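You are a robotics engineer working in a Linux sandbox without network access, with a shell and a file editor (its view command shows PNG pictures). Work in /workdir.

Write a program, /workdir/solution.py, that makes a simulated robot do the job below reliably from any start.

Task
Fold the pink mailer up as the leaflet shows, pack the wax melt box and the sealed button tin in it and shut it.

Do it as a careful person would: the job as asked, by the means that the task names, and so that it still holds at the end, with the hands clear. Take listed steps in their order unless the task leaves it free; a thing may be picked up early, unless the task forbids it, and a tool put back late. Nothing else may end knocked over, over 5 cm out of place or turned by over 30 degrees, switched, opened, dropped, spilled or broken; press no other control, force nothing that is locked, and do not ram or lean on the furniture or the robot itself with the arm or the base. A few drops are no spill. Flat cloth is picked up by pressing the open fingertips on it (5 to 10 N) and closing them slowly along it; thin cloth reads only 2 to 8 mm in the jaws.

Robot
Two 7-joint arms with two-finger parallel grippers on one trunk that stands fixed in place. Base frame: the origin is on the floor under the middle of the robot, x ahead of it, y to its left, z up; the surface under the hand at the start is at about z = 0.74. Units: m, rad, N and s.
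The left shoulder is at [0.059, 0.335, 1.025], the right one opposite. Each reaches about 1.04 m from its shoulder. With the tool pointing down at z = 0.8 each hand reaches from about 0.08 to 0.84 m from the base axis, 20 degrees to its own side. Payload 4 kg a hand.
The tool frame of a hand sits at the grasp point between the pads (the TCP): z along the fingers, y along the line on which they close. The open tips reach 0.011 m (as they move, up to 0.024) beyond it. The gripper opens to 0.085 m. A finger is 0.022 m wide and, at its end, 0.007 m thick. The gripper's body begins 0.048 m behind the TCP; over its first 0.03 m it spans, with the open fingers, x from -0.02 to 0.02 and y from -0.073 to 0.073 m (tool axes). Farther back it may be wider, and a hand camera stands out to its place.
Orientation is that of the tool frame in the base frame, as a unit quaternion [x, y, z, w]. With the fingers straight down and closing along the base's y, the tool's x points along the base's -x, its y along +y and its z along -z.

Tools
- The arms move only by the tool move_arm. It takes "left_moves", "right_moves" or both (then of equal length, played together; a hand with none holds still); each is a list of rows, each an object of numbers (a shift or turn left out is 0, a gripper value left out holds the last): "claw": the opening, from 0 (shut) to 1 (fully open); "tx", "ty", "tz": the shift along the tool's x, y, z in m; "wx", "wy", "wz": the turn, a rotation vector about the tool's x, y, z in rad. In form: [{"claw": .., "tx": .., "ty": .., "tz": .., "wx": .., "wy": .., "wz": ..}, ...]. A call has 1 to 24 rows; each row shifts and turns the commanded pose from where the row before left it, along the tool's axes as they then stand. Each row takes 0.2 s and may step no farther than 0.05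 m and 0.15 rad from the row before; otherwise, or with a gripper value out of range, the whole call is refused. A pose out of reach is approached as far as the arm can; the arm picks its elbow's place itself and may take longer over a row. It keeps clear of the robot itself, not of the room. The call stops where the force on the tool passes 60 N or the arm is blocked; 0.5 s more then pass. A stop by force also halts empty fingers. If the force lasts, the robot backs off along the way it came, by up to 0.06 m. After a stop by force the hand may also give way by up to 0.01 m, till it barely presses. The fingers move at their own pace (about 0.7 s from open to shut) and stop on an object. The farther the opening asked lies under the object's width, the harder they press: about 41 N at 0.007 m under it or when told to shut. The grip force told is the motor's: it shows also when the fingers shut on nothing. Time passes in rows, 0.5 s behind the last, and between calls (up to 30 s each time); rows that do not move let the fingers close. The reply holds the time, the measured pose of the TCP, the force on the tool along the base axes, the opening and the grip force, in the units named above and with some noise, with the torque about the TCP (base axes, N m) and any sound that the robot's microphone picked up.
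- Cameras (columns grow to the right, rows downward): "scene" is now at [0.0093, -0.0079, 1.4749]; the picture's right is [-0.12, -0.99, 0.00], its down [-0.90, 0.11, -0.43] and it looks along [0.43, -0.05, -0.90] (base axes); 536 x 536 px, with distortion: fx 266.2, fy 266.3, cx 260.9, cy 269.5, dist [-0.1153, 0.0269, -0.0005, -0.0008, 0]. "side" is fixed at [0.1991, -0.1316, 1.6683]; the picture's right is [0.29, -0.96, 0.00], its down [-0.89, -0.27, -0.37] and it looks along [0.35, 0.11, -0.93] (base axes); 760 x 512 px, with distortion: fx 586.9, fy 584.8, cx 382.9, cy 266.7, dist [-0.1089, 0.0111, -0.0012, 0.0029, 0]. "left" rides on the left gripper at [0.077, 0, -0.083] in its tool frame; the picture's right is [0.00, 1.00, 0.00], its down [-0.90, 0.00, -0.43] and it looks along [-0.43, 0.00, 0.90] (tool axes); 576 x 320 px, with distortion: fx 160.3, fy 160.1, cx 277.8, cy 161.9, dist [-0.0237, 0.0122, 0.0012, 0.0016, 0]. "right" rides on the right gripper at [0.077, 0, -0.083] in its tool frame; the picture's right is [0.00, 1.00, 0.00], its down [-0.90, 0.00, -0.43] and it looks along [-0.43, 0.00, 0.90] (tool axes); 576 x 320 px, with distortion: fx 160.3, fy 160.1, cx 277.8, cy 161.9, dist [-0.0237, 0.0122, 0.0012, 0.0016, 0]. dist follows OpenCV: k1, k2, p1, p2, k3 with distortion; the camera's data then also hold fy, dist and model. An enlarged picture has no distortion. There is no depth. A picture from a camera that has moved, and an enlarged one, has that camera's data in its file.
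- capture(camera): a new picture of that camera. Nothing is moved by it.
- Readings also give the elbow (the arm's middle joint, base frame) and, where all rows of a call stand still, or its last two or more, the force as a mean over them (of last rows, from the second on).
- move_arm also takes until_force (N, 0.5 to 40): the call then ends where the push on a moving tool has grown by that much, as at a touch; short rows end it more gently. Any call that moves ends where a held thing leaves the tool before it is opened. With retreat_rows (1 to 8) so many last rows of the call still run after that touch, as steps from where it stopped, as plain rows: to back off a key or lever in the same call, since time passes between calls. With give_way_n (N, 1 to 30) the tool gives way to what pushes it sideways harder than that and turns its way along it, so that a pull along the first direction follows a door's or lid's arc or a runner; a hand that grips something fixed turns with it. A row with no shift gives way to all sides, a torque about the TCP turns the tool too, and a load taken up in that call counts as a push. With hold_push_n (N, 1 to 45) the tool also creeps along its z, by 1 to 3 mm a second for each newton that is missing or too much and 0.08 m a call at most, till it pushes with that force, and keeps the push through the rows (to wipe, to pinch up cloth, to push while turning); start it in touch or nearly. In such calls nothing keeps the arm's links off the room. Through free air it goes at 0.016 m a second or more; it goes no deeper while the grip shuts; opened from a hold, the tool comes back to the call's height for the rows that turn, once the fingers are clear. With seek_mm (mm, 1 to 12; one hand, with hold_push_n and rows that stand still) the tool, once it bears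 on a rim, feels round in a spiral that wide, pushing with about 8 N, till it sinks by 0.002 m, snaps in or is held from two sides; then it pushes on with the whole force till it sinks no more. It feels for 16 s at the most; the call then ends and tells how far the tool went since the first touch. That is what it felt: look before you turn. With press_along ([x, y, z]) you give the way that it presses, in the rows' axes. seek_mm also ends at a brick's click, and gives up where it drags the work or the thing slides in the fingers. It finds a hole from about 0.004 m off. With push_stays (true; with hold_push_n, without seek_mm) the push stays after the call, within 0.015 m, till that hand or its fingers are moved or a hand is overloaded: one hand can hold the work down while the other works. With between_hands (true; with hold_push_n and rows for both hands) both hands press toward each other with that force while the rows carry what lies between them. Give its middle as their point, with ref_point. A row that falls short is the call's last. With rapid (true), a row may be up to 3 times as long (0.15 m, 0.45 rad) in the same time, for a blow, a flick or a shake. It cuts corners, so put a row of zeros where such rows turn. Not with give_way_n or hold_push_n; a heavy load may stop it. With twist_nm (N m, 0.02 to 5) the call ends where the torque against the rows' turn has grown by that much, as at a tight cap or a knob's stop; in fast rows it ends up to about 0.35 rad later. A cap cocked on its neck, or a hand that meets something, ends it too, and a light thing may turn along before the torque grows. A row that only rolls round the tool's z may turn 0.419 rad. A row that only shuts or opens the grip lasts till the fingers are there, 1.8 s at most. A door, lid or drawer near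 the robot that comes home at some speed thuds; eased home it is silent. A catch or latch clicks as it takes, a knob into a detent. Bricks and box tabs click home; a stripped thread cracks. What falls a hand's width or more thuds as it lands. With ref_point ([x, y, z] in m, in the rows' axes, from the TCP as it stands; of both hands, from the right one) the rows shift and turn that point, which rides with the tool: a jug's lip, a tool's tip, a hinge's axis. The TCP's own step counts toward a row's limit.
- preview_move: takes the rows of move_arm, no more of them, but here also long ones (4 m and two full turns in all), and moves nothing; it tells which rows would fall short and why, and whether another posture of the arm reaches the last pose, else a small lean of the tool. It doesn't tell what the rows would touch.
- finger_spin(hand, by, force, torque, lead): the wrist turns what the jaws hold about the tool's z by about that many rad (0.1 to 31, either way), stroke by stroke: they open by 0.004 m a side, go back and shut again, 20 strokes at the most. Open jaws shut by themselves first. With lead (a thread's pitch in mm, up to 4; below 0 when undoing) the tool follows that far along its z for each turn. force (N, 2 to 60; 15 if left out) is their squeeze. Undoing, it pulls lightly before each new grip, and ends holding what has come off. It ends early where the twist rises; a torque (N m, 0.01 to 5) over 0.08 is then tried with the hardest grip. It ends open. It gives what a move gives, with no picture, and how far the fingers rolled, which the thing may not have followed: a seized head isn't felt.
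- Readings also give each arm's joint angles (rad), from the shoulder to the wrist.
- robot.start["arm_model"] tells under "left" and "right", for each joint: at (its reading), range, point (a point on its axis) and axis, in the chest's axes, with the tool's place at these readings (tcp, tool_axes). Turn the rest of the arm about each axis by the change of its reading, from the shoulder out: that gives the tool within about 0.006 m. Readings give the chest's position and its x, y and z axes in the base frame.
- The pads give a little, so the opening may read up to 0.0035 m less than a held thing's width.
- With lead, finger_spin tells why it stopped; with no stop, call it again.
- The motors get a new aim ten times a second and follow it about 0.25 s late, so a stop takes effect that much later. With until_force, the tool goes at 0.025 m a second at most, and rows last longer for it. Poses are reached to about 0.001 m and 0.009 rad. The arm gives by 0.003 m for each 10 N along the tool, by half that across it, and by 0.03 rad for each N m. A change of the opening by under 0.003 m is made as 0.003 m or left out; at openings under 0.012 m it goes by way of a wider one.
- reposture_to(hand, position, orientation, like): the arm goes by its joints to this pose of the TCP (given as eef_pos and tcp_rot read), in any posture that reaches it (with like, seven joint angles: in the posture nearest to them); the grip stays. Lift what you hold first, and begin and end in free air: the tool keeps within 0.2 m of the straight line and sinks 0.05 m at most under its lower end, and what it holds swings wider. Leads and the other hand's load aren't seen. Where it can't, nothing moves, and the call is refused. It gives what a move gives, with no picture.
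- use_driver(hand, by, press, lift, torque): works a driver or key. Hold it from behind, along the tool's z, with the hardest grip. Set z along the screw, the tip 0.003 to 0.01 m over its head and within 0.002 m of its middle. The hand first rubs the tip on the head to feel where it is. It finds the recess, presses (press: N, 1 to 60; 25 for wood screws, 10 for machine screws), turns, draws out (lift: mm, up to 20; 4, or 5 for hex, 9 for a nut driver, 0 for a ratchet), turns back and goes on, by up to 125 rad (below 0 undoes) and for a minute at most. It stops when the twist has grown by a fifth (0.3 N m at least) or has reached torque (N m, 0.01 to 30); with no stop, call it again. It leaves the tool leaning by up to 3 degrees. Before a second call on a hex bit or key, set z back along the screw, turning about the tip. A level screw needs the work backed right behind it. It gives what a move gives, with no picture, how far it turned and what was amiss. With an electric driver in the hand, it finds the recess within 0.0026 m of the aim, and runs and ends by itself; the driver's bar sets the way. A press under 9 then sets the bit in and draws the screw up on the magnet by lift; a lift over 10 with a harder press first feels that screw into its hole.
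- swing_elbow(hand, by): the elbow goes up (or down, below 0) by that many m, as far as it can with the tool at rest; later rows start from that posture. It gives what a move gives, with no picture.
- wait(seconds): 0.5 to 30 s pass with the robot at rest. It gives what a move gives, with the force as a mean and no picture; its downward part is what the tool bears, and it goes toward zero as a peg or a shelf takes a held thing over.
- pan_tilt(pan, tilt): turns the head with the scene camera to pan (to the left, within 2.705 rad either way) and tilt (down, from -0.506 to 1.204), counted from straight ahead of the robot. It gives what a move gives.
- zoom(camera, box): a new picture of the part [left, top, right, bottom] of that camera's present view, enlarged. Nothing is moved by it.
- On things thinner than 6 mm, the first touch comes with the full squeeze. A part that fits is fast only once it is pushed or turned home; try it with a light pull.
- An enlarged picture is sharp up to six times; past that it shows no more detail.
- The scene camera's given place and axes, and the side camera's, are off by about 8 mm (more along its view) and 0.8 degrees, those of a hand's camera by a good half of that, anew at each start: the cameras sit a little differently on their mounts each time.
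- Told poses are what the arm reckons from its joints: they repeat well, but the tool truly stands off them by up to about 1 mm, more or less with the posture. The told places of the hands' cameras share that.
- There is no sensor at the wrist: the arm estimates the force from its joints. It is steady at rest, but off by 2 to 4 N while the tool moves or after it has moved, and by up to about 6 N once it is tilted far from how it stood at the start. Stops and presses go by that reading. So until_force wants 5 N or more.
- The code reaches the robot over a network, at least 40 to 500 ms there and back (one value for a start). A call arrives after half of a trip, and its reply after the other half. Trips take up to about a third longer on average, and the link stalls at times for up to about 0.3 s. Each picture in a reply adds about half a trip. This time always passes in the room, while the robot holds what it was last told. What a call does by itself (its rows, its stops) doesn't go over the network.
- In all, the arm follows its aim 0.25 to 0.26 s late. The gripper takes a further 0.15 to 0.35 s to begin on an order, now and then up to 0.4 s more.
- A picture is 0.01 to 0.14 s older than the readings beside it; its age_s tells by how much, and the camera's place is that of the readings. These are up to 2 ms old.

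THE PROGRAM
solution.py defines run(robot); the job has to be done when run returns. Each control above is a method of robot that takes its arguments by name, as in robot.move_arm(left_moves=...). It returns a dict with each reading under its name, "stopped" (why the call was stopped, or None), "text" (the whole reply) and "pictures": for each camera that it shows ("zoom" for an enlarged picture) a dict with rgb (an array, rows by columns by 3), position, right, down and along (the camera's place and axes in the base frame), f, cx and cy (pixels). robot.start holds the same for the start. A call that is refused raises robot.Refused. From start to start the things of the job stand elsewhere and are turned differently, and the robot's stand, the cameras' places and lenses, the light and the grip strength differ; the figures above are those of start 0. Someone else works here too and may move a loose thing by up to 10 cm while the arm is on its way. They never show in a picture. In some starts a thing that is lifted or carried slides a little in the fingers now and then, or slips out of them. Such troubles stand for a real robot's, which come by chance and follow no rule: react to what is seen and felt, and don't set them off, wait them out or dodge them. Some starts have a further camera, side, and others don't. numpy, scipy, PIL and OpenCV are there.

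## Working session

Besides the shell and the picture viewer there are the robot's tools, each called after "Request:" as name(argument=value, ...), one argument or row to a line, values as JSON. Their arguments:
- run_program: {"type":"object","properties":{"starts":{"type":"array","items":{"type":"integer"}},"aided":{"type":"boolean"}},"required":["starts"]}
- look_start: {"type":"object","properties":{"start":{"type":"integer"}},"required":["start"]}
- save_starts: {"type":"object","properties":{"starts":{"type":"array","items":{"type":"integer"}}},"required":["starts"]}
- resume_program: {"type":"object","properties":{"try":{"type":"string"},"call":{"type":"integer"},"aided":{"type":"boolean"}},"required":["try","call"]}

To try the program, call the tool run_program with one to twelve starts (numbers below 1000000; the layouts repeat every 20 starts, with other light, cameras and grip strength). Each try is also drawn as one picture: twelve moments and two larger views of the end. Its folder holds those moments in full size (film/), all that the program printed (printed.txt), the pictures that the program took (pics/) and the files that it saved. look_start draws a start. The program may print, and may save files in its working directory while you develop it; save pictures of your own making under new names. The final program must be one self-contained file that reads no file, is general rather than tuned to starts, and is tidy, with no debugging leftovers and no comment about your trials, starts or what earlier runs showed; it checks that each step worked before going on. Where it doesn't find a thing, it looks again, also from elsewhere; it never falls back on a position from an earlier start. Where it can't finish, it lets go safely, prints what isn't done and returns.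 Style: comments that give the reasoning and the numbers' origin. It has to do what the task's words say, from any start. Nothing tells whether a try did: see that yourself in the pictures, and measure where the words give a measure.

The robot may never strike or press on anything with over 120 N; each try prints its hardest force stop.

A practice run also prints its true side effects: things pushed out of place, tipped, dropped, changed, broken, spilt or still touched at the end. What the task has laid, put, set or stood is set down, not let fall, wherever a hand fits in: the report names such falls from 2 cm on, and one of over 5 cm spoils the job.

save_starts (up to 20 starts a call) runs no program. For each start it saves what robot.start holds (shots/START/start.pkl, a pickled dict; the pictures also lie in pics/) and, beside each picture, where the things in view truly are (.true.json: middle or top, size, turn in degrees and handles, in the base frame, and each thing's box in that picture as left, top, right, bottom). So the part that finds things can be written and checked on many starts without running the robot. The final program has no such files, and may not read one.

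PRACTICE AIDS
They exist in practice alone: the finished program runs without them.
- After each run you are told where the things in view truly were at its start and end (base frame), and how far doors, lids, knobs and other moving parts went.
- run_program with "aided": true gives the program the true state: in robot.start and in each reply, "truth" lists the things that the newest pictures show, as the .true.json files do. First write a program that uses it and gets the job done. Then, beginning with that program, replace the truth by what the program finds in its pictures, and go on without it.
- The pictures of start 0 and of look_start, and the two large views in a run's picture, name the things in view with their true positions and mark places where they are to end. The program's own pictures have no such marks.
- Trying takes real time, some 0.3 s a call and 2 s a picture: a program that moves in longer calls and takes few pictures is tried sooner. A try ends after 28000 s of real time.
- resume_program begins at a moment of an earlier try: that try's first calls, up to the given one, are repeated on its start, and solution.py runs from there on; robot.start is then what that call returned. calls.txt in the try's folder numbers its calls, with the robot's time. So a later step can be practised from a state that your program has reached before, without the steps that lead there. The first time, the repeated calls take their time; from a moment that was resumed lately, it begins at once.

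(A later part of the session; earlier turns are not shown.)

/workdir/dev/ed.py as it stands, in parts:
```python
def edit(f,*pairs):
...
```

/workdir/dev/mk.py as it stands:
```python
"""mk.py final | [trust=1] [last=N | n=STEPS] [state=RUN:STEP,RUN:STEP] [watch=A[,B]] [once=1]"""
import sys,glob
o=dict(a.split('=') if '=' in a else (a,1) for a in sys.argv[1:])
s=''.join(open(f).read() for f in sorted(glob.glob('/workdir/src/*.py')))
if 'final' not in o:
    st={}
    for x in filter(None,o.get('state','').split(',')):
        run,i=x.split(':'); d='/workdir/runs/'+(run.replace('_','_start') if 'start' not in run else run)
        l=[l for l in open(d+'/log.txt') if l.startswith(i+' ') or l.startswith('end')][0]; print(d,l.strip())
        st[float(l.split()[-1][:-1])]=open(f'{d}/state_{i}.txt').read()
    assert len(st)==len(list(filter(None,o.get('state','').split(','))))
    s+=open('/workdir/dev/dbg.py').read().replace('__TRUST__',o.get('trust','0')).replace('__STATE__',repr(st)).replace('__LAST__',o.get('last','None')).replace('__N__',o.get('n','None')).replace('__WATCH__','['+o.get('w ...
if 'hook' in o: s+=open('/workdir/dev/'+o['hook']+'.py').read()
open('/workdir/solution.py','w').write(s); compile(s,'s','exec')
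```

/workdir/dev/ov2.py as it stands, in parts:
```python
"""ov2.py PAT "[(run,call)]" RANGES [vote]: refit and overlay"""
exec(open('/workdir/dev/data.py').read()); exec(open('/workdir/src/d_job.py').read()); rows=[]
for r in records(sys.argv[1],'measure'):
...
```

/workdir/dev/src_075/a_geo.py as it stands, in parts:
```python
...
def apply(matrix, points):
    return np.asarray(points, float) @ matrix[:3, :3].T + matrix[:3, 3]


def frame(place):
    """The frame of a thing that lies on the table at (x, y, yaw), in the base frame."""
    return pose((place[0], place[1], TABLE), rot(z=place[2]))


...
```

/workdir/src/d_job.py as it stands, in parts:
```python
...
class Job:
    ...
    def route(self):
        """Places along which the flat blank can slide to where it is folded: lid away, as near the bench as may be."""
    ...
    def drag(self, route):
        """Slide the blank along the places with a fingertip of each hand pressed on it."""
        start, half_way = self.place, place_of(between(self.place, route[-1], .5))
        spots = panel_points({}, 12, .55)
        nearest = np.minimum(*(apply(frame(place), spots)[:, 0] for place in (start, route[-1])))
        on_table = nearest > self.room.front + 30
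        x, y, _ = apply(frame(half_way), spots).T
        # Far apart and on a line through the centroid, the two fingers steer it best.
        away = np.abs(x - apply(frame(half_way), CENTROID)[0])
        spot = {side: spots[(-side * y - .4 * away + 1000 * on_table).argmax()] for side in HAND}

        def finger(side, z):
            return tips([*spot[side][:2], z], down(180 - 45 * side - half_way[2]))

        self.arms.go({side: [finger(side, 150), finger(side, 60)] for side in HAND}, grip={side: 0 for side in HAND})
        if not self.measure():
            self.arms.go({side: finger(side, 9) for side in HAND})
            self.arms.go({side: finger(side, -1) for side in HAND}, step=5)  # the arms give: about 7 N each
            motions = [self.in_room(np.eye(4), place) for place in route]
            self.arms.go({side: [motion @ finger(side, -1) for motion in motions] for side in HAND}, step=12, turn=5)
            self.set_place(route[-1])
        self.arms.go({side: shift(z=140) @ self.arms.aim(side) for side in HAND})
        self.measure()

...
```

View /workdir/dev/v.png

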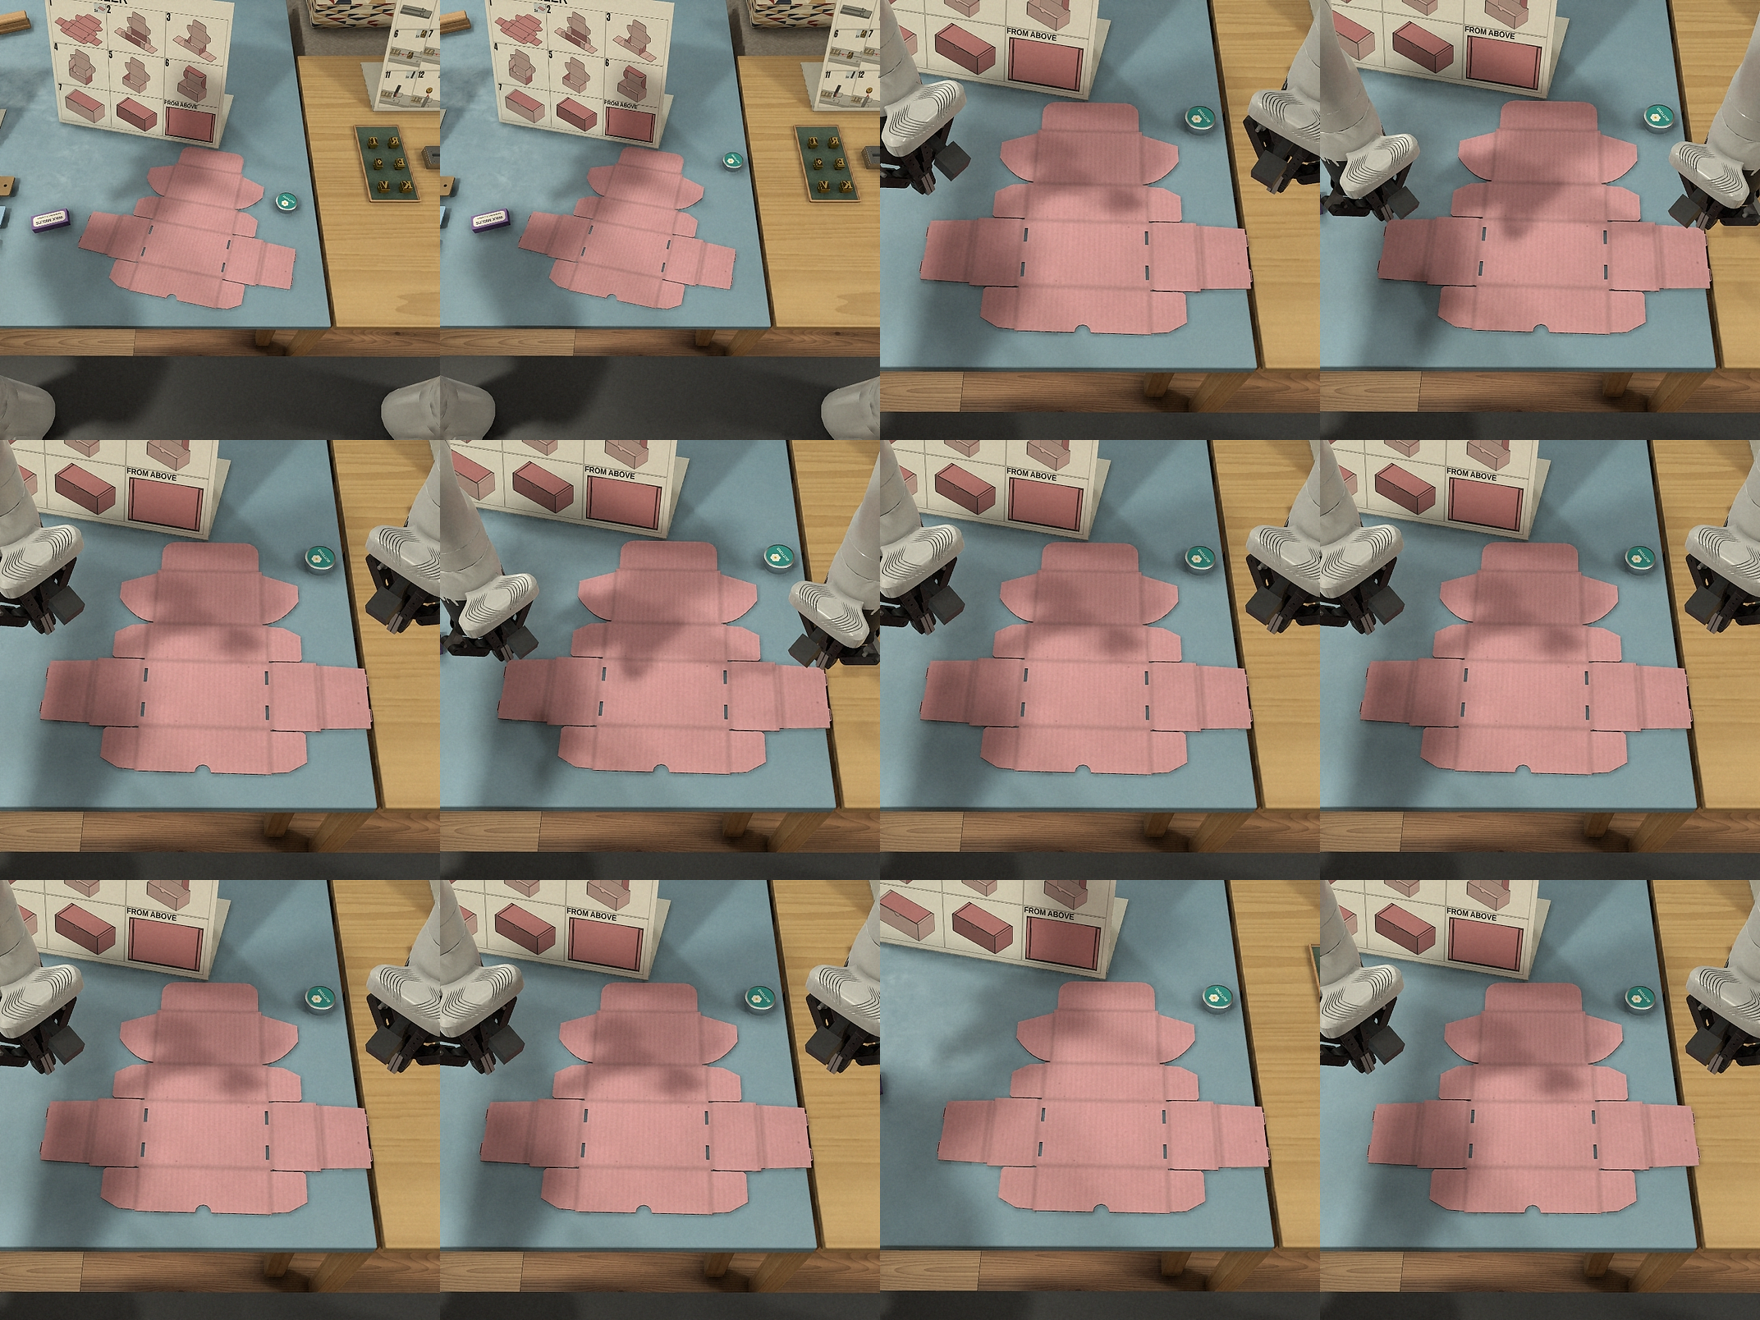

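```bash
cd /workdir && cat dev/dbg.py | head -120; for d in runs/0{59,65,68,75,78,79}_*; do n=${d##*start}; l=$((n%20)); if [ $l = 7 -o $l = 16 -o $l = 8 ]; then echo $d $l $(awk '/zoom/{z++} /capture/{c++; if(c==8||c==10||c==12) printf "c%d:z%d ", c, z}' $d/calls.txt); fi; done
```

```text
# ======== development wrapper
import pickle, zlib, base64, traceback
TRUST = __TRUST__
STATE = __STATE__
LAST = __LAST__
WATCH = __WATCH__
NS = __N__
TRIES = __TRIES__
def ns(v): return '('+','.join('%.1f'%x if abs(x)<9.95 else '%.0f'%x for x in v)+')'
def log(*a): open('log.txt','a').write(' '.join(map(str,a))+'\n')
def key(n): return n.replace('pink mailer ','').replace('wall top','top').replace(' wall','').replace('lid wing','wing').replace('tuck ','').replace('sealed ','')
def short(k): return k.replace('right ','R').replace('left ','L').replace('front ear','fe').replace('back ear','be')
class Proxy:
    def __init__(s,r): s.r=r; s.start=r.start; s.Refused=r.Refused; s.n=0; s.truth={}; s.fresh={}; s.t=s.t0=0; s.q={h:r.start[h+'_joint angles'] for h in('left','right')}
    def __getattr__(s,name):
        f=getattr(s.r,name)
        def call(**k):
            r=f(**k); s.n+=1; s.t=r.get('time_s',s.t)
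            if name=='reposture_to' and np.abs(np.subtract(r[k['hand']+'_joint angles'],k['like'])).max()>.15: log(f'   {s.n}> reposture {k["hand"]} {s.t-s.t0:.0f}s got',ns(r[k['hand']+'_joint angles']),r['stopped'])
            s.t0=s.t
            if name=='move_arm': pickle.dump(dict(kind='move',call=s.n,step=STEPN[0],args=k,q0=s.q,q1={h:r[h+'_joint angles'] for h in('left','right')},stop=r['stopped'],short='out of reach' in r['text'],t=s.t,F={h:r[h+'_ft_force'] for h in('left','right')},w={h:r[h+'_opening'] for h in('left','right')}),open('data.pkl','ab'))
            if 'left_joint angles' in r: s.q={h:r[h+'_joint angles'] for h in('left','right')}
            if name in('capture','zoom'):
                T={key(t['name']):t for t in r.get('truth') or []}; s.truth.update(T); s.fresh.update(T)
            elif name=='move_arm':
                x=[l for l in r['text'].split('\n') if 'out of reach' in l or l.startswith('heard')]
                if any('out of reach' in l for l in x): x+=[h[0]+ns(r[h+'_joint angles']) for h in('left','right') if h+' hand out of reach' in r['text']]
                if r['stopped']: x.append(r['stopped'][:90])
                x+=[f"{h[0]}F{ns(r[h+'_ft_force'])}" for h in('left','right') if np.linalg.norm(r[h+'_ft_force'])>42]
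                if WATCH and STEP[0] and WATCH[0]<=STEPN[0]<=WATCH[-1]:
                    try: c=s.r.capture(camera='side')
                    except s.Refused: c=s.r.zoom(camera='scene',box=[150,150,380,340])
                    s.n+=1; T={key(t['name']):t for t in c.get('truth') or []}; im=list(c['pictures'].values())[0]['rgb']
                    if im.shape[1]==760: im=im[60:400,150:650]
                    cv2.imwrite(f'w{s.n-1:03d}.jpg',im[:,:,::-1]); m=T.get('pink mailer'); F=inv(J[0].arms.frame)
                    log(f'   {s.n-1}w',*[f"{h[0]}{ns(apply(F,np.multiply(r[h+'_eef_pos'],1000)))}F{ns(F[:3,:3]@r[h+'_ft_force'])}w{r[h+'_opening']*1000:.1f} q{ns(r[h+'_joint angles'])}" for h in('left','right') if h+'_moves' in k],
                        'M'+ns([*apply(F,np.multiply(m['centre'],1000)),wrap(m['yaw']-J[0].place[2])]) if m else '',*[short(n)+'=%.0f'%t['now'] for n,t in sorted(T.items()) if 'now' in t and abs(t['now']-SEEN.get(n,0))>3 and not SEEN.update({n:t['now']})])
                if x: log(f'   {s.n}>',' | '.join(x).replace('hand out of reach, approached as far as the arm can','SHORT').replace(' at its end (1 is at the shoulder)','')[:200])
            return r
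        return call
_vi=View.__init__
def vinit(s,picture,error,limbs=()): _vi(s,picture,error,limbs); s.args=(picture,error.copy(),limbs); VIEWS.append(s)
VIEWS=[]; View.__init__=vinit
def tplace(t): return np.array([t['centre'][0]*1000,t['centre'][1]*1000,t['yaw']])
def dump(kind,**k):
    pickle.dump(dict(kind=kind,call=P.n,truth=dict(P.truth),fresh=list(P.fresh),**k),open('data.pkl','ab'))
_measure=Job.measure
def measure(s,hands=(),**ranges):
    P.fresh={}; VIEWS.clear(); before=(s.place.copy(),dict(s.folds)); err=None; out=False
    try: out=_measure(s,hands,**ranges)
    except Failed as e: err=e
    if P.truth:
        if ranges and TRUST:
            try: P.capture(camera='side')
            except P.Refused: pass
        dump('measure',views=[v.args for v in VIEWS],before=before,ranges=ranges,holder=s.holder,step=STEP[0])
        t=tplace(P.truth['pink mailer']); d=s.place-t; d[2]=wrap(d[2]); bad=('pink mailer' in P.fresh) and (np.abs(d)>(4,4,2.5)).any()
        o=[f"{short(k)}={s.folds[k]:.0f}/{P.truth[k]['now']:.0f}"+'?'*(k not in P.fresh) for k in ranges if k in P.truth]
        o+=[f"[{short(k)} {v['now']:.0f}]" for k,v in sorted(P.fresh.items()) if 'now' in v and k not in ranges and abs(v['now']-s.folds.get(k,0))>9]
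        if 'lid' in P.fresh and 'lid' not in ranges and 'lid' in s.folds: o.append(f"lid{P.truth['lid']['now']:.0f}")
        log(f'  {P.n} M{ns(s.place)} err{ns(d)}'+'!'*int(bad),*o,'MOVED'*int(out),err or '')
        if TRUST:
            if bad or err: s.set_place(s.place-d); err=None
            for k in ranges:
                if k in P.fresh and abs(s.folds[k]-P.truth[k]['now'])>5: s.folds[k]=P.truth[k]['now']
    else: log(f'  {P.n} M{ns(s.place)}',*[f"{short(k)}={s.folds[k]:.0f}" for k in ranges],'MOVED'*int(out),err or '')
    if err: raise err
    return out
Job.measure=measure
_find=Item.find
def find(s,view,centre,reach,floor=0):
    f=_find(s,view,centre,reach,floor)
    if s.name in P.truth:
        t=tplace(P.truth[s.name]); dump('item',view=view.args,name=s.name,args=(centre,reach,floor))
        log(f'  {P.n} {s.name[:3]} true{ns(t)} z{P.truth[s.name]["centre"][2]*1000-TABLE:.0f}',None if f is None else 'err'+ns([*(f-t)[:2],wrap((f-t)[2],-90,180)*(not s.is_round)]))
    else: log(f'  {P.n} {s.name[:3]}',None if f is None else ns(f))
    return f
Item.find=find
for _n in('park','drag','slide','withdraw','push_aside','look_closer','nudge'):
    def _w(s,*a,_f=getattr(Job,_n),_n=_n):
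        log(f'  {P.n} {_n}',ns(a[0][-1]) if _n=='drag' else ns(a[0]) if _n=='slide' else ''); return _f(s,*a)
    setattr(Job,_n,_w)
STEP=['']; STEPN=[0]; SEEN={}; J=[0]
def pack_state(j,i):
    d={k:v for k,v in j.__dict__.items() if k not in('robot','arms','wax','tin','room','whole_scene')}
    w={k:v for k,v in j.whole_scene.__dict__.items() if k in('origin','axes','focal','centre','lens')}
    return base64.b64encode(zlib.compress(pickle.dumps((i,P.n,d,{k:v for k,v in j.arms.__dict__.items() if k in('frame','command','claw')},j.wax.__dict__,j.tin.__dict__,{**j.room.__dict__,'distance':j.room.distance.round().astype('i2')},w)))).decode()
_print=print
def print(*a): _print(*a); log('PRINT',*a)
def run(robot):
    global P
    P=Proxy(robot); j=J[0]=Job(P); first=0
    if STATE:
        first,P.n,d,a,w,t,room,v=pickle.loads(zlib.decompress(base64.b64decode(STATE[min(STATE,key=lambda t:abs(t-robot.start['time_s']))]))); j.__dict__.update(d); j.arms.__dict__.update(a); j.wax.place=w['place']; j.tin.place=t['place']
        j.room=Room.__new__(Room); j.room.__dict__.update(room); j.whole_scene=View.__new__(View); j.whole_scene.__dict__.update(v,error=j.errors['scene'],red=np.zeros((536,536)))
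    for i,(title,step) in list(enumerate(j.steps()))[first:LAST if NS is None else first+NS]:
        STEP[0]=title; STEPN[0]=i; log(f'{i} {title} @{P.n} {P.t:.0f}s')
        if i: open(f'state_{i}.txt','w').write(pack_state(j,i))
        try:
            if TRIES: step(); continue
            if not j.attempt(title,step): print('Not done:',title); return
        except Exception: log(traceback.format_exc()); raise
        if i==0: log('  bench',ns(j.bench),'front',j.room.front,'right',j.room.right,*[ns(e) for e in j.errors.values()]); P.truth and log('  err',ns(j.place-tplace(P.truth['pink mailer'])))
    open(f'state_{i+1}.txt','w').write(pack_state(j,i+1)); log(f'end @{P.n} {P.t:.0f}s'); print('done')
runs/059_start847 7 c8:z5 c10:z6 c12:z10
runs/059_start948 8 c8:z5 c10:z11 c12:z12
runs/065_start2016 16 c8:z5 c10:z13 c12:z14
runs/065_start2088 8 c8:z5 c10:z11 c12:z12
runs/065_start847 7 c8:z5 c10:z7 c12:z8
runs/075_start20108 8 c8:z5 c10:z11 c12:z12
runs/075_start20216 16 c8:z5 c10:z11 c12:z12
runs/075_start20607 7 c8:z5 c10:z6 c12:z10
runs/079_start41107 7 c8:z5 c10:z6 c12:z10
runs/079_start41208 8 c8:z5 c10:z11 c12:z12
runs/079_start41616 16 c8:z5 c10:z33 c12:z34
```

```bash
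cd /workdir && cp -r src dev/src_078 && python3 - <<'E'
exec(open('/workdir/dev/ed.py').read())
edit('src/d_job.py',("""        on_table = nearest > self.room.front + 30
""","""        # Card that is pressed down close to the table's right edge catches on the table that stands beside it.
        on_table = (nearest > self.room.front + 30) & (apply(frame(route[-1]), spots)[:, 1] > self.room.right + 90)
"""))
E
python3 dev/mk.py n=2
```

```text
(no output)
```

Request:
run_program(
  starts=[41616,2016,41107],
  aided=true,
)

```text
start 41616: the program ran to its end; ended at 110 s after 53 calls; force stops 0; side effects: none; picture: runs/080_start41616/film.png
truly, at the start (base frame, m): pink mailer middle [0.39, 0.067, 0.741], turned -102.0 degrees; wax melt box middle [0.455, 0.369, 0.748], turned 107.0 degrees; pink mailer inside top [0.394, 0.066, 0.743], turned -102.0 degrees; sealed button tin middle [0.501, -0.154, 0.748], turned 51.0 degrees; pink mailer right lid wing middle [0.532, -0.072, 0.741], turned to 0.0 degrees (shut 90.0, open 0.0); pink mailer right back ear middle [0.448, -0.061, 0.741], turned to 0.0 degrees (shut 90.0, open 0.0); pink mailer lid middle [0.554, 0.032, 0.741], turned to -0.0 degrees (shut 90.0, open 0.0); pink mailer tuck flap middle [0.632, 0.015, 0.741], turned to -0.0 degrees (shut 90.0, open 0.0); pink mailer right wall top middle [0.356, -0.091, 0.741], turned to 0.0 degrees (shut 90.0, open 0.0); pink mailer back wall middle [0.473, 0.049, 0.741], turned to -0.0 degrees (shut 90.0, open 0.0); pink mailer right outer wall middle [0.363, -0.056, 0.741], turned to -0.0 degrees (shut 90.0, open 0.0); pink mailer right inner wall middle [0.348, -0.125, 0.741], turned to 0.0 degrees (shut 90.0, open 0.0); pink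 mailer left inner wall middle [0.431, 0.26, 0.741], turned to 0.0 degrees (shut 90.0, open 0.0); pink mailer left wall top middle [0.424, 0.226, 0.741], turned to 0.0 degrees (shut 90.0, open 0.0); pink mailer left outer wall middle [0.416, 0.19, 0.741], turned to -0.0 degrees (shut 90.0, open 0.0); brass v letter middle [0.54, -0.377, 0.754], turned -90.0 degrees
truly, at the end (base frame, m): pink mailer middle [0.384, -0.014, 0.742], turned -90.0 degrees; wax melt box middle [0.455, 0.369, 0.748], turned 107.0 degrees; pink mailer inside top [0.388, -0.014, 0.743], turned -90.0 degrees; sealed button tin middle [0.62, -0.179, 0.748], turned 30.0 degrees; pink mailer right back ear middle [0.466, -0.128, 0.742], turned to 0.0 degrees (shut 90.0, open 0.0); pink mailer left inner wall middle [0.385, 0.183, 0.742], turned to 0.0 degrees (shut 90.0, open 0.0); pink mailer left wall top middle [0.385, 0.148, 0.742], turned to -0.0 degrees (shut 90.0, open 0.0); pink mailer right outer wall middle [0.383, -0.14, 0.742], turned to 0.0 degrees (shut 90.0, open 0.0); pink mailer left outer wall middle [0.385, 0.112, 0.742], turned to 0.0 degrees (shut 90.0, open 0.0); pink mailer right wall top middle [0.382, -0.176, 0.742], turned to 0.0 degrees (shut 90.0, open 0.0); pink mailer right lid wing middle [0.551, -0.121, 0.742], turned to 0.0 degrees (shut 90.0, open 0.0); pink mailer back wall middle [0.469, -0.014, 0.741], turned to -0.0 degrees (shut 90.0, open 0.0); pink mailer right inner wall middle [0.382, -0.211, 0.742], turned to 0.0 degrees (shut 90.0, open 0.0); pink mailer left back ear middle [0.468, 0.099, 0.742], turned to 0.0 degrees (shut 90.0, open 0.0); pink mailer left front ear middle [0.301, 0.1, 0.742], turned to 0.0 degrees (shut 90.0, open 0.0); pink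 mailer lid middle [0.552, -0.015, 0.742], turned to 0.0 degrees (shut 90.0, open 0.0)
truly, parts that move: pink mailer right lid wing turns from 90 (shut) to 0 (open) degrees: 0 at the start, 0 to 0 on the way, 0 at the end; pink mailer right back ear turns from 90 (shut) to 0 (open) degrees: 0 at the start, 0 to 0 on the way, 0 at the end; pink mailer lid turns from 90 (shut) to 0 (open) degrees: -0 at the start, -0 to -0 on the way, 0 at the end; pink mailer tuck flap turns from 90 (shut) to 0 (open) degrees: -0 at the start, -0 to -0 on the way, -0 at the end; pink mailer right wall top turns from 90 (shut) to 0 (open) degrees: 0 at the start, 0 to 0 on the way, 0 at the end; pink mailer back wall turns from 90 (shut) to 0 (open) degrees: -0 at the start, -0 to -0 on the way, -0 at the end; pink mailer right outer wall turns from 90 (shut) to 0 (open) degrees: -0 at the start, -0 to -0 on the way, 0 at the end; pink mailer right inner wall turns from 90 (shut) to 0 (open) degrees: 0 at the start, 0 to 0 on the way, 0 at the end
done

start 2016: the program ran to its end; ended at 113 s after 53 calls; force stops 0; side effects: none; picture: runs/080_start2016/film.png
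truly, at the start (base frame, m): pink mailer middle [0.39, 0.067, 0.741], turned -102.0 degrees; wax melt box middle [0.455, 0.369, 0.748], turned 107.0 degrees; pink mailer inside top [0.394, 0.066, 0.743], turned -102.0 degrees; sealed button tin middle [0.501, -0.154, 0.748], turned 51.0 degrees; pink mailer right lid wing middle [0.532, -0.072, 0.741], turned to 0.0 degrees (shut 90.0, open 0.0); pink mailer right back ear middle [0.448, -0.061, 0.741], turned to 0.0 degrees (shut 90.0, open 0.0); pink mailer lid middle [0.554, 0.032, 0.741], turned to -0.0 degrees (shut 90.0, open 0.0); pink mailer left inner wall middle [0.431, 0.26, 0.741], turned to 0.0 degrees (shut 90.0, open 0.0); pink mailer tuck flap middle [0.632, 0.015, 0.741], turned to -0.0 degrees (shut 90.0, open 0.0); pink mailer right wall top middle [0.356, -0.091, 0.741], turned to 0.0 degrees (shut 90.0, open 0.0); pink mailer right outer wall middle [0.363, -0.056, 0.741], turned to -0.0 degrees (shut 90.0, open 0.0); pink mailer back wall middle [0.473, 0.049, 0.741], turned to -0.0 degrees (shut 90.0, open 0.0); pink mailer right inner wall middle [0.348, -0.125, 0.741], turned to 0.0 degrees (shut 90.0, open 0.0); blue daisy blotter middle [0.462, 0.562, 0.754], turned -90.0 degrees; corrugated card layer middle [0.545, 0.562, 0.754], turned -90.0 degrees; pink mailer left wall top middle [0.424, 0.226, 0.741], turned to 0.0 degrees (shut 90.0, open 0.0)
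truly, at the end (base frame, m): pink mailer middle [0.385, -0.014, 0.742], turned -91.0 degrees; wax melt box middle [0.455, 0.369, 0.748], turned 107.0 degrees; pink mailer inside top [0.389, -0.014, 0.743], turned -91.0 degrees; sealed button tin middle [0.629, -0.171, 0.748], turned 30.0 degrees; pink mailer right back ear middle [0.467, -0.128, 0.742], turned to 0.0 degrees (shut 90.0, open 0.0); pink mailer left inner wall middle [0.387, 0.184, 0.742], turned to 0.0 degrees (shut 90.0, open 0.0); pink mailer left wall top middle [0.387, 0.148, 0.742], turned to -0.0 degrees (shut 90.0, open 0.0); pink mailer right outer wall middle [0.383, -0.14, 0.742], turned to 0.0 degrees (shut 90.0, open 0.0); pink mailer left outer wall middle [0.386, 0.112, 0.742], turned to -0.0 degrees (shut 90.0, open 0.0); pink mailer right wall top middle [0.383, -0.175, 0.742], turned to 0.0 degrees (shut 90.0, open 0.0); pink mailer right lid wing middle [0.552, -0.121, 0.742], turned to 0.0 degrees (shut 90.0, open 0.0); pink mailer right inner wall middle [0.383, -0.211, 0.742], turned to 0.0 degrees (shut 90.0, open 0.0); pink mailer back wall middle [0.47, -0.015, 0.742], turned to -0.0 degrees (shut 90.0, open 0.0); pink mailer left back ear middle [0.47, 0.099, 0.742], turned to 0.0 degrees (shut 90.0, open 0.0); pink mailer left front ear middle [0.303, 0.101, 0.742], turned to 0.0 degrees (shut 90.0, open 0.0); pink mailer lid middle [0.553, -0.016, 0.742], turned to 0.0 degrees (shut 90.0, open 0.0)
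truly, parts that move: pink mailer right lid wing turns from 90 (shut) to 0 (open) degrees: 0 at the start, 0 to 0 on the way, 0 at the end; pink mailer right back ear turns from 90 (shut) to 0 (open) degrees: 0 at the start, 0 to 0 on the way, 0 at the end; pink mailer lid turns from 90 (shut) to 0 (open) degrees: -0 at the start, -0 to -0 on the way, 0 at the end; pink mailer left inner wall turns from 90 (shut) to 0 (open) degrees: 0 at the start, 0 to 0 on the way, 0 at the end; pink mailer tuck flap turns from 90 (shut) to 0 (open) degrees: -0 at the start, -0 to -0 on the way, -0 at the end; pink mailer right wall top turns from 90 (shut) to 0 (open) degrees: 0 at the start, 0 to 0 on the way, 0 at the end; pink mailer right outer wall turns from 90 (shut) to 0 (open) degrees: -0 at the start, -0 to -0 on the way, 0 at the end; pink mailer back wall turns from 90 (shut) to 0 (open) degrees: -0 at the start, -0 to -0 on the way, -0 at the end
done

start 41107: the program ran to its end; ended at 109 s after 60 calls; force stops 0; side effects: none; picture: runs/080_start41107/film.png
truly, at the start (base frame, m): pink mailer middle [0.403, 0.038, 0.741], turned -83.0 degrees; wax melt box middle [0.443, 0.327, 0.748], turned 121.0 degrees; pink mailer inside top [0.407, 0.039, 0.743], turned -83.0 degrees; sealed button tin middle [0.58, -0.164, 0.748], turned 47.0 degrees; pink mailer right inner wall middle [0.426, -0.157, 0.741], turned to 0.0 degrees (shut 90.0, open 0.0); pink mailer right wall top middle [0.422, -0.122, 0.741], turned to 0.0 degrees (shut 90.0, open 0.0); pink mailer right back ear middle [0.499, -0.064, 0.741], turned to 0.0 degrees (shut 90.0, open 0.0); pink mailer right outer wall middle [0.417, -0.087, 0.741], turned to -0.0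 degrees (shut 90.0, open 0.0); pink mailer right lid wing middle [0.582, -0.047, 0.741], turned to 0.0 degrees (shut 90.0, open 0.0); brass v letter middle [0.54, -0.377, 0.754], turned -90.0 degrees; brass diamond ornament middle [0.606, -0.377, 0.754], turned -90.0 degrees; pink mailer left inner wall middle [0.38, 0.234, 0.741], turned to 0.0 degrees (shut 90.0, open 0.0); pink mailer left lid wing middle [0.557, 0.163, 0.741], turned to 0.0 degrees (shut 90.0, open 0.0); pink mailer left back ear middle [0.472, 0.16, 0.741], turned to 0.0 degrees (shut 90.0, open 0.0); pink mailer right front ear middle [0.333, -0.084, 0.741], turned to -0.0 degrees (shut 90.0, open 0.0); pink mailer left wall top middle [0.384, 0.199, 0.741], turned to 0.0 degrees (shut 90.0, open 0.0)
truly, at the end (base frame, m): pink mailer middle [0.427, 0.007, 0.742], turned -88.0 degrees; wax melt box middle [0.601, 0.259, 0.748], turned 30.0 degrees; pink mailer inside top [0.431, 0.007, 0.743], turned -88.0 degrees; sealed button tin middle [0.56, -0.18, 0.748], turned 30.0 degrees; pink mailer right outer wall middle [0.432, -0.119, 0.741], turned to -0.0 degrees (shut 90.0, open 0.0); pink mailer right wall top middle [0.433, -0.155, 0.742], turned to 0.1 degrees (shut 90.0, open 0.0); pink mailer left inner wall middle [0.419, 0.203, 0.742], turned to 0.0 degrees (shut 90.0, open 0.0); pink mailer left wall top middle [0.421, 0.168, 0.742], turned to -0.0 degrees (shut 90.0, open 0.0); pink mailer right back ear middle [0.515, -0.103, 0.742], turned to 0.0 degrees (shut 90.0, open 0.0); pink mailer right inner wall middle [0.434, -0.19, 0.742], turned to -0.0 degrees (shut 90.0, open 0.0); pink mailer left outer wall middle [0.422, 0.132, 0.742], turned to 0.0 degrees (shut 90.0, open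 0.0); pink mailer left back ear middle [0.506, 0.123, 0.742], turned to 0.0 degrees (shut 90.0, open 0.0); pink mailer right front ear middle [0.348, -0.11, 0.742], turned to 0.0 degrees (shut 90.0, open 0.0); pink mailer right lid wing middle [0.599, -0.093, 0.742], turned to 0.0 degrees (shut 90.0, open 0.0); pink mailer back wall middle [0.512, 0.01, 0.741], turned to -0.0 degrees (shut 90.0, open 0.0); pink mailer left front ear middle [0.339, 0.116, 0.742], turned to 0.0 degrees (shut 90.0, open 0.0)
truly, parts that move: pink mailer right inner wall turns from 90 (shut) to 0 (open) degrees: 0 at the start, 0 to 0 on the way, -0 at the end; pink mailer right wall top turns from 90 (shut) to 0 (open) degrees: 0 at the start, 0 to 0.1 on the way, 0.1 at the end; pink mailer right back ear turns from 90 (shut) to 0 (open) degrees: 0 at the start, 0 to 0 on the way, 0 at the end; pink mailer right outer wall turns from 90 (shut) to 0 (open) degrees: -0 at the start, -0 to -0 on the way, -0 at the end; pink mailer right lid wing turns from 90 (shut) to 0 (open) degrees: 0 at the start, 0 to 0 on the way, 0 at the end; pink mailer left inner wall turns from 90 (shut) to 0 (open) degrees: 0 at the start, 0 to 0 on the way, 0 at the end; pink mailer left lid wing turns from 90 (shut) to 0 (open) degrees: 0 at the start, 0 to 0 on the way, 0 at the end; pink mailer left back ear turns from 90 (shut) to 0 (open) degrees: 0 at the start, 0 to 0 on the way, 0 at the end
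done
```

```bash
cd /workdir && grep -h drag runs/080_*/log.txt; python3 dev/mk.py final && awk 'length>120' solution.py; diff solution.py dev/final_078.py; cp solution.py dev/final_081.py; cp -r src dev/src_081
```

```text
  39 drag (385,-16,-90)
  46 drag (385,-16,-90)
  53 drag (435,-1.5,-90)
  39 drag (385,-16,-90)
  46 drag (385,-16,-90)
931,932c931
<         # Card that is pressed down close to the table's right edge catches on the table that stands beside it.
<         on_table = (nearest > self.room.front + 30) & (apply(frame(route[-1]), spots)[:, 1] > self.room.right + 90)
---
>         on_table = nearest > self.room.front + 30
```

Request:
run_program(
  starts=[50016,50107,50208,50309,50400,50506,50611,50713,50815,50919,51003,51118],
)

```text
start 50016: the program ran to its end; ended at 753 s after 340 calls; force stops 0; side effects: none; picture: runs/081_start50016/film.png
truly, at the start (base frame, m): pink mailer middle [0.39, 0.067, 0.741], turned -102.0 degrees; wax melt box middle [0.455, 0.369, 0.748], turned 107.0 degrees; pink mailer inside top [0.394, 0.067, 0.743], turned -102.0 degrees; sealed button tin middle [0.501, -0.154, 0.748], turned 51.0 degrees; pink mailer right lid wing middle [0.532, -0.072, 0.741], turned to 0.0 degrees (shut 90.0, open 0.0); pink mailer right back ear middle [0.448, -0.061, 0.741], turned to 0.0 degrees (shut 90.0, open 0.0); pink mailer lid middle [0.554, 0.032, 0.741], turned to -0.0 degrees (shut 90.0, open 0.0); pink mailer right wall top middle [0.356, -0.091, 0.741], turned to 0.0 degrees (shut 90.0, open 0.0); pink mailer tuck flap middle [0.632, 0.015, 0.741], turned to -0.0 degrees (shut 90.0, open 0.0); pink mailer left inner wall middle [0.431, 0.26, 0.741], turned to 0.0 degrees (shut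 90.0, open 0.0); pink mailer right outer wall middle [0.363, -0.056, 0.741], turned to -0.0 degrees (shut 90.0, open 0.0); pink mailer right inner wall middle [0.348, -0.125, 0.741], turned to 0.0 degrees (shut 90.0, open 0.0); pink mailer back wall middle [0.473, 0.05, 0.741], turned to -0.0 degrees (shut 90.0, open 0.0); pink mailer left wall top middle [0.424, 0.226, 0.741], turned to 0.0 degrees (shut 90.0, open 0.0); corrugated card layer middle [0.545, 0.562, 0.754], turned -90.0 degrees; blue daisy blotter middle [0.462, 0.562, 0.754], turned -90.0 degrees
truly, at the end (base frame, m): pink mailer middle [0.456, 0.001, 0.741], turned -90.0 degrees; wax melt box middle [0.456, 0.042, 0.751], turned 0.0 degrees; pink mailer inside top [0.46, 0.001, 0.743], turned -90.0 degrees; sealed button tin middle [0.457, -0.017, 0.751], turned 134.0 degrees; brass v letter middle [0.54, -0.377, 0.754], turned -90.0 degrees; brass k letter middle [0.54, -0.427, 0.754], turned -90.0 degrees; corrugated card layer middle [0.379, 0.562, 0.754], turned -90.0 degrees; ribbed drying rack middle [0.42, 0.562, 0.746], turned -90.0 degrees; blue daisy blotter middle [0.462, 0.562, 0.754], turned -90.0 degrees; pink viola blotter middle [0.296, 0.562, 0.754], turned -90.0 degrees; brass diamond ornament middle [0.606, -0.377, 0.754], turned -90.0 degrees; brass e letter middle [0.606, -0.427, 0.754], turned -90.0 degrees; corrugated card layer middle [0.545, 0.562, 0.754], turned -90.0 degrees; pink mailer left wall top middle [0.457, 0.091, 0.806], turned to 92.5 degrees (shut 90.0, open 0.0); pink mailer right wall top middle [0.455, -0.089, 0.806], turned to 92.1 degrees (shut 90.0, open 0.0); green type tray middle [0.625, -0.402, 0.744], turned -90.0 degrees
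truly, parts that move: pink mailer right lid wing turns from 90 (shut) to 0 (open) degrees: 0 at the start, -4.3 to 172 on the way, 90.8 at the end; pink mailer right back ear turns from 90 (shut) to 0 (open) degrees: 0 at the start, -68.1 to 170.4 on the way, 89.5 at the end; pink mailer lid turns from 90 (shut) to 0 (open) degrees: -0 at the start, -57.9 to 91.4 on the way, 91.4 at the end; pink mailer right wall top turns from 90 (shut) to 0 (open) degrees: 0 at the start, 0 to 99.4 on the way, 92.1 at the end; pink mailer tuck flap turns from 90 (shut) to 0 (open) degrees: -0 at the start, -0 to 122.6 on the way, 88.2 at the end; pink mailer left inner wall turns from 90 (shut) to 0 (open) degrees: 0 at the start, 0 to 100.2 on the way, 86.9 at the end; pink mailer right outer wall turns from 90 (shut) to 0 (open) degrees: -0 at the start, -0 to 90.4 on the way, 89.6 at the end; pink mailer right inner wall turns from 90 (shut) to 0 (open) degrees: 0 at the start, 0 to 109.2 on the way, 87.2 at the end
The mailer is folded, packed and shut.

start 50107: the program ran to its end; ended at 914 s after 401 calls; force stops 0; side effects: none; picture: runs/081_start50107/film.png
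truly, at the start (base frame, m): pink mailer middle [0.403, 0.038, 0.741], turned -83.0 degrees; wax melt box middle [0.443, 0.327, 0.748], turned 121.0 degrees; pink mailer inside top [0.407, 0.039, 0.743], turned -83.0 degrees; sealed button tin middle [0.58, -0.164, 0.748], turned 47.0 degrees; pink mailer left back ear middle [0.472, 0.16, 0.741], turned to 0.0 degrees (shut 90.0, open 0.0); pink mailer right back ear middle [0.499, -0.064, 0.741], turned to 0.0 degrees (shut 90.0, open 0.0); pink mailer left inner wall middle [0.38, 0.234, 0.741], turned to 0.0 degrees (shut 90.0, open 0.0); pink mailer left lid wing middle [0.557, 0.163, 0.741], turned to 0.0 degrees (shut 90.0, open 0.0); pink mailer left wall top middle [0.384, 0.199, 0.741], turned to 0.0 degrees (shut 90.0, open 0.0); pink mailer right inner wall middle [0.426, -0.157, 0.741], turned to 0.0 degrees (shut 90.0, open 0.0); pink mailer right wall top middle [0.422, -0.122, 0.741], turned to 0.0 degrees (shut 90.0, open 0.0); pink mailer right lid wing middle [0.582, -0.047, 0.741], turned to 0.0 degrees (shut 90.0, open 0.0); pink mailer left outer wall middle [0.388, 0.163, 0.741], turned to -0.0 degrees (shut 90.0, open 0.0); pink mailer right outer wall middle [0.417, -0.087, 0.741], turned to -0.0 degrees (shut 90.0, open 0.0); pink mailer back wall middle [0.487, 0.048, 0.741], turned to -0.0 degrees (shut 90.0, open 0.0); pink mailer lid middle [0.57, 0.058, 0.741], turned to -0.0 degrees (shut 90.0, open 0.0)
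truly, at the end (base frame, m): pink mailer middle [0.456, 0.001, 0.741], turned -91.0 degrees; wax melt box middle [0.455, 0.039, 0.751], turned 1.0 degrees; pink mailer inside top [0.46, 0.001, 0.743], turned -91.0 degrees; sealed button tin middle [0.455, -0.021, 0.751], turned -154.0 degrees; brass v letter middle [0.54, -0.377, 0.754], turned -90.0 degrees; brass k letter middle [0.54, -0.427, 0.754], turned -90.0 degrees; corrugated card layer middle [0.379, 0.562, 0.754], turned -90.0 degrees; ribbed drying rack middle [0.421, 0.562, 0.746], turned -90.0 degrees; blue daisy blotter middle [0.462, 0.562, 0.754], turned -90.0 degrees; pink viola blotter middle [0.296, 0.562, 0.754], turned -90.0 degrees; brass diamond ornament middle [0.606, -0.377, 0.754], turned -90.0 degrees; brass e letter middle [0.606, -0.427, 0.754], turned -90.0 degrees; corrugated card layer middle [0.545, 0.562, 0.754], turned -90.0 degrees; pink mailer left wall top middle [0.457, 0.091, 0.807], turned to 88.4 degrees (shut 90.0, open 0.0); pink mailer right wall top middle [0.455, -0.09, 0.806], turned to 92.2 degrees (shut 90.0, open 0.0); green type tray middle [0.625, -0.402, 0.744], turned -90.0 degrees
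truly, parts that move: pink mailer left back ear turns from 90 (shut) to 0 (open) degrees: 0 at the start, -43.4 to 169.2 on the way, 89.5 at the end; pink mailer right back ear turns from 90 (shut) to 0 (open) degrees: 0 at the start, -77 to 169 on the way, 89.5 at the end; pink mailer left inner wall turns from 90 (shut) to 0 (open) degrees: 0 at the start, 0 to 110.5 on the way, 91.5 at the end; pink mailer left lid wing turns from 90 (shut) to 0 (open) degrees: 0 at the start, 0 to 172 on the way, 90 at the end; pink mailer left wall top turns from 90 (shut) to 0 (open) degrees: 0 at the start, 0 to 99.1 on the way, 88.4 at the end; pink mailer right inner wall turns from 90 (shut) to 0 (open) degrees: 0 at the start, 0 to 110.5 on the way, 87.1 at the end; pink mailer right wall top turns from 90 (shut) to 0 (open) degrees: 0 at the start, 0 to 99.1 on the way, 92.2 at the end; pink mailer right lid wing turns from 90 (shut) to 0 (open) degrees: 0 at the start, -6.1 to 172 on the way, 91.3 at the end
lock the left wall: a pose is out of reach
The mailer is folded, packed and shut.

start 50208: the program ran to its end; ended at 701 s after 342 calls; force stops 0; side effects: none; picture: runs/081_start50208/film.png
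truly, at the start (base frame, m): pink mailer middle [0.387, 0.097, 0.741], turned -95.0 degrees; wax melt box middle [0.577, 0.315, 0.748], turned 28.0 degrees; pink mailer inside top [0.391, 0.096, 0.743], turned -95.0 degrees; sealed button tin middle [0.571, -0.136, 0.748], turned -112.0 degrees; pink mailer right lid wing middle [0.546, -0.023, 0.741], turned to 0.0 degrees (shut 90.0, open 0.0); pink mailer right back ear middle [0.461, -0.023, 0.741], turned to 0.0 degrees (shut 90.0, open 0.0); pink mailer left inner wall middle [0.403, 0.293, 0.741], turned to 0.0 degrees (shut 90.0, open 0.0); pink mailer left wall top middle [0.4, 0.258, 0.741], turned to 0.0 degrees (shut 90.0, open 0.0); blue daisy blotter middle [0.462, 0.512, 0.754], turned -90.0 degrees; corrugated card layer middle [0.545, 0.512, 0.754], turned -90.0 degrees; pink mailer left back ear middle [0.479, 0.203, 0.741], turned to 0.0 degrees (shut 90.0, open 0.0); pink mailer lid middle [0.554, 0.083, 0.741], turned to -0.0 degrees (shut 90.0, open 0.0); pink mailer right wall top middle [0.373, -0.065, 0.741], turned to 0.0 degrees (shut 90.0, open 0.0); pink mailer left outer wall middle [0.397, 0.222, 0.741], turned to -0.0 degrees (shut 90.0, open 0.0); pink mailer right outer wall middle [0.376, -0.029, 0.741], turned to -0.0 degrees (shut 90.0, open 0.0); pink mailer right inner wall middle [0.371, -0.1, 0.741], turned to 0.0 degrees (shut 90.0, open 0.0)
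truly, at the end (base frame, m): pink mailer middle [0.452, 0.002, 0.741], turned -89.0 degrees; wax melt box middle [0.451, 0.044, 0.751], turned 1.0 degrees; pink mailer inside top [0.456, 0.002, 0.743], turned -89.0 degrees; sealed button tin middle [0.45, -0.018, 0.751], turned -116.0 degrees; corrugated card layer middle [0.379, 0.512, 0.754], turned -90.0 degrees; ribbed drying rack middle [0.421, 0.512, 0.746], turned -90.0 degrees; blue daisy blotter middle [0.462, 0.512, 0.754], turned -90.0 degrees; brass v letter middle [0.54, -0.427, 0.754], turned -90.0 degrees; pink viola blotter middle [0.296, 0.512, 0.754], turned -90.0 degrees; brass k letter middle [0.54, -0.477, 0.754], turned -90.0 degrees; corrugated card layer middle [0.545, 0.512, 0.754], turned -90.0 degrees; brass diamond ornament middle [0.606, -0.427, 0.754], turned -90.0 degrees; brass e letter middle [0.606, -0.477, 0.754], turned -90.0 degrees; pink mailer left wall top middle [0.451, 0.092, 0.806], turned to 92.9 degrees (shut 90.0, open 0.0); pink mailer right wall top middle [0.453, -0.088, 0.806], turned to 92.5 degrees (shut 90.0, open 0.0); green type tray middle [0.625, -0.452, 0.744], turned -90.0 degrees
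truly, parts that move: pink mailer right lid wing turns from 90 (shut) to 0 (open) degrees: 0 at the start, -5.7 to 172 on the way, 91.2 at the end; pink mailer right back ear turns from 90 (shut) to 0 (open) degrees: 0 at the start, -70 to 169.5 on the way, 89.5 at the end; pink mailer left inner wall turns from 90 (shut) to 0 (open) degrees: 0 at the start, 0 to 99.6 on the way, 86.4 at the end; pink mailer left wall top turns from 90 (shut) to 0 (open) degrees: 0 at the start, 0 to 99.4 on the way, 92.9 at the end; pink mailer left back ear turns from 90 (shut) to 0 (open) degrees: 0 at the start, -38.2 to 170.6 on the way, 89.5 at the end; pink mailer lid turns from 90 (shut) to 0 (open) degrees: -0 at the start, -58.3 to 91.4 on the way, 91.4 at the end; pink mailer right wall top turns from 90 (shut) to 0 (open) degrees: 0 at the start, -0.1 to 99.4 on the way, 92.5 at the end; pink mailer left outer wall turns from 90 (shut) to 0 (open) degrees: -0 at the start, -0 to 90.4 on the way, 89.6 at the end
The mailer is folded, packed and shut.

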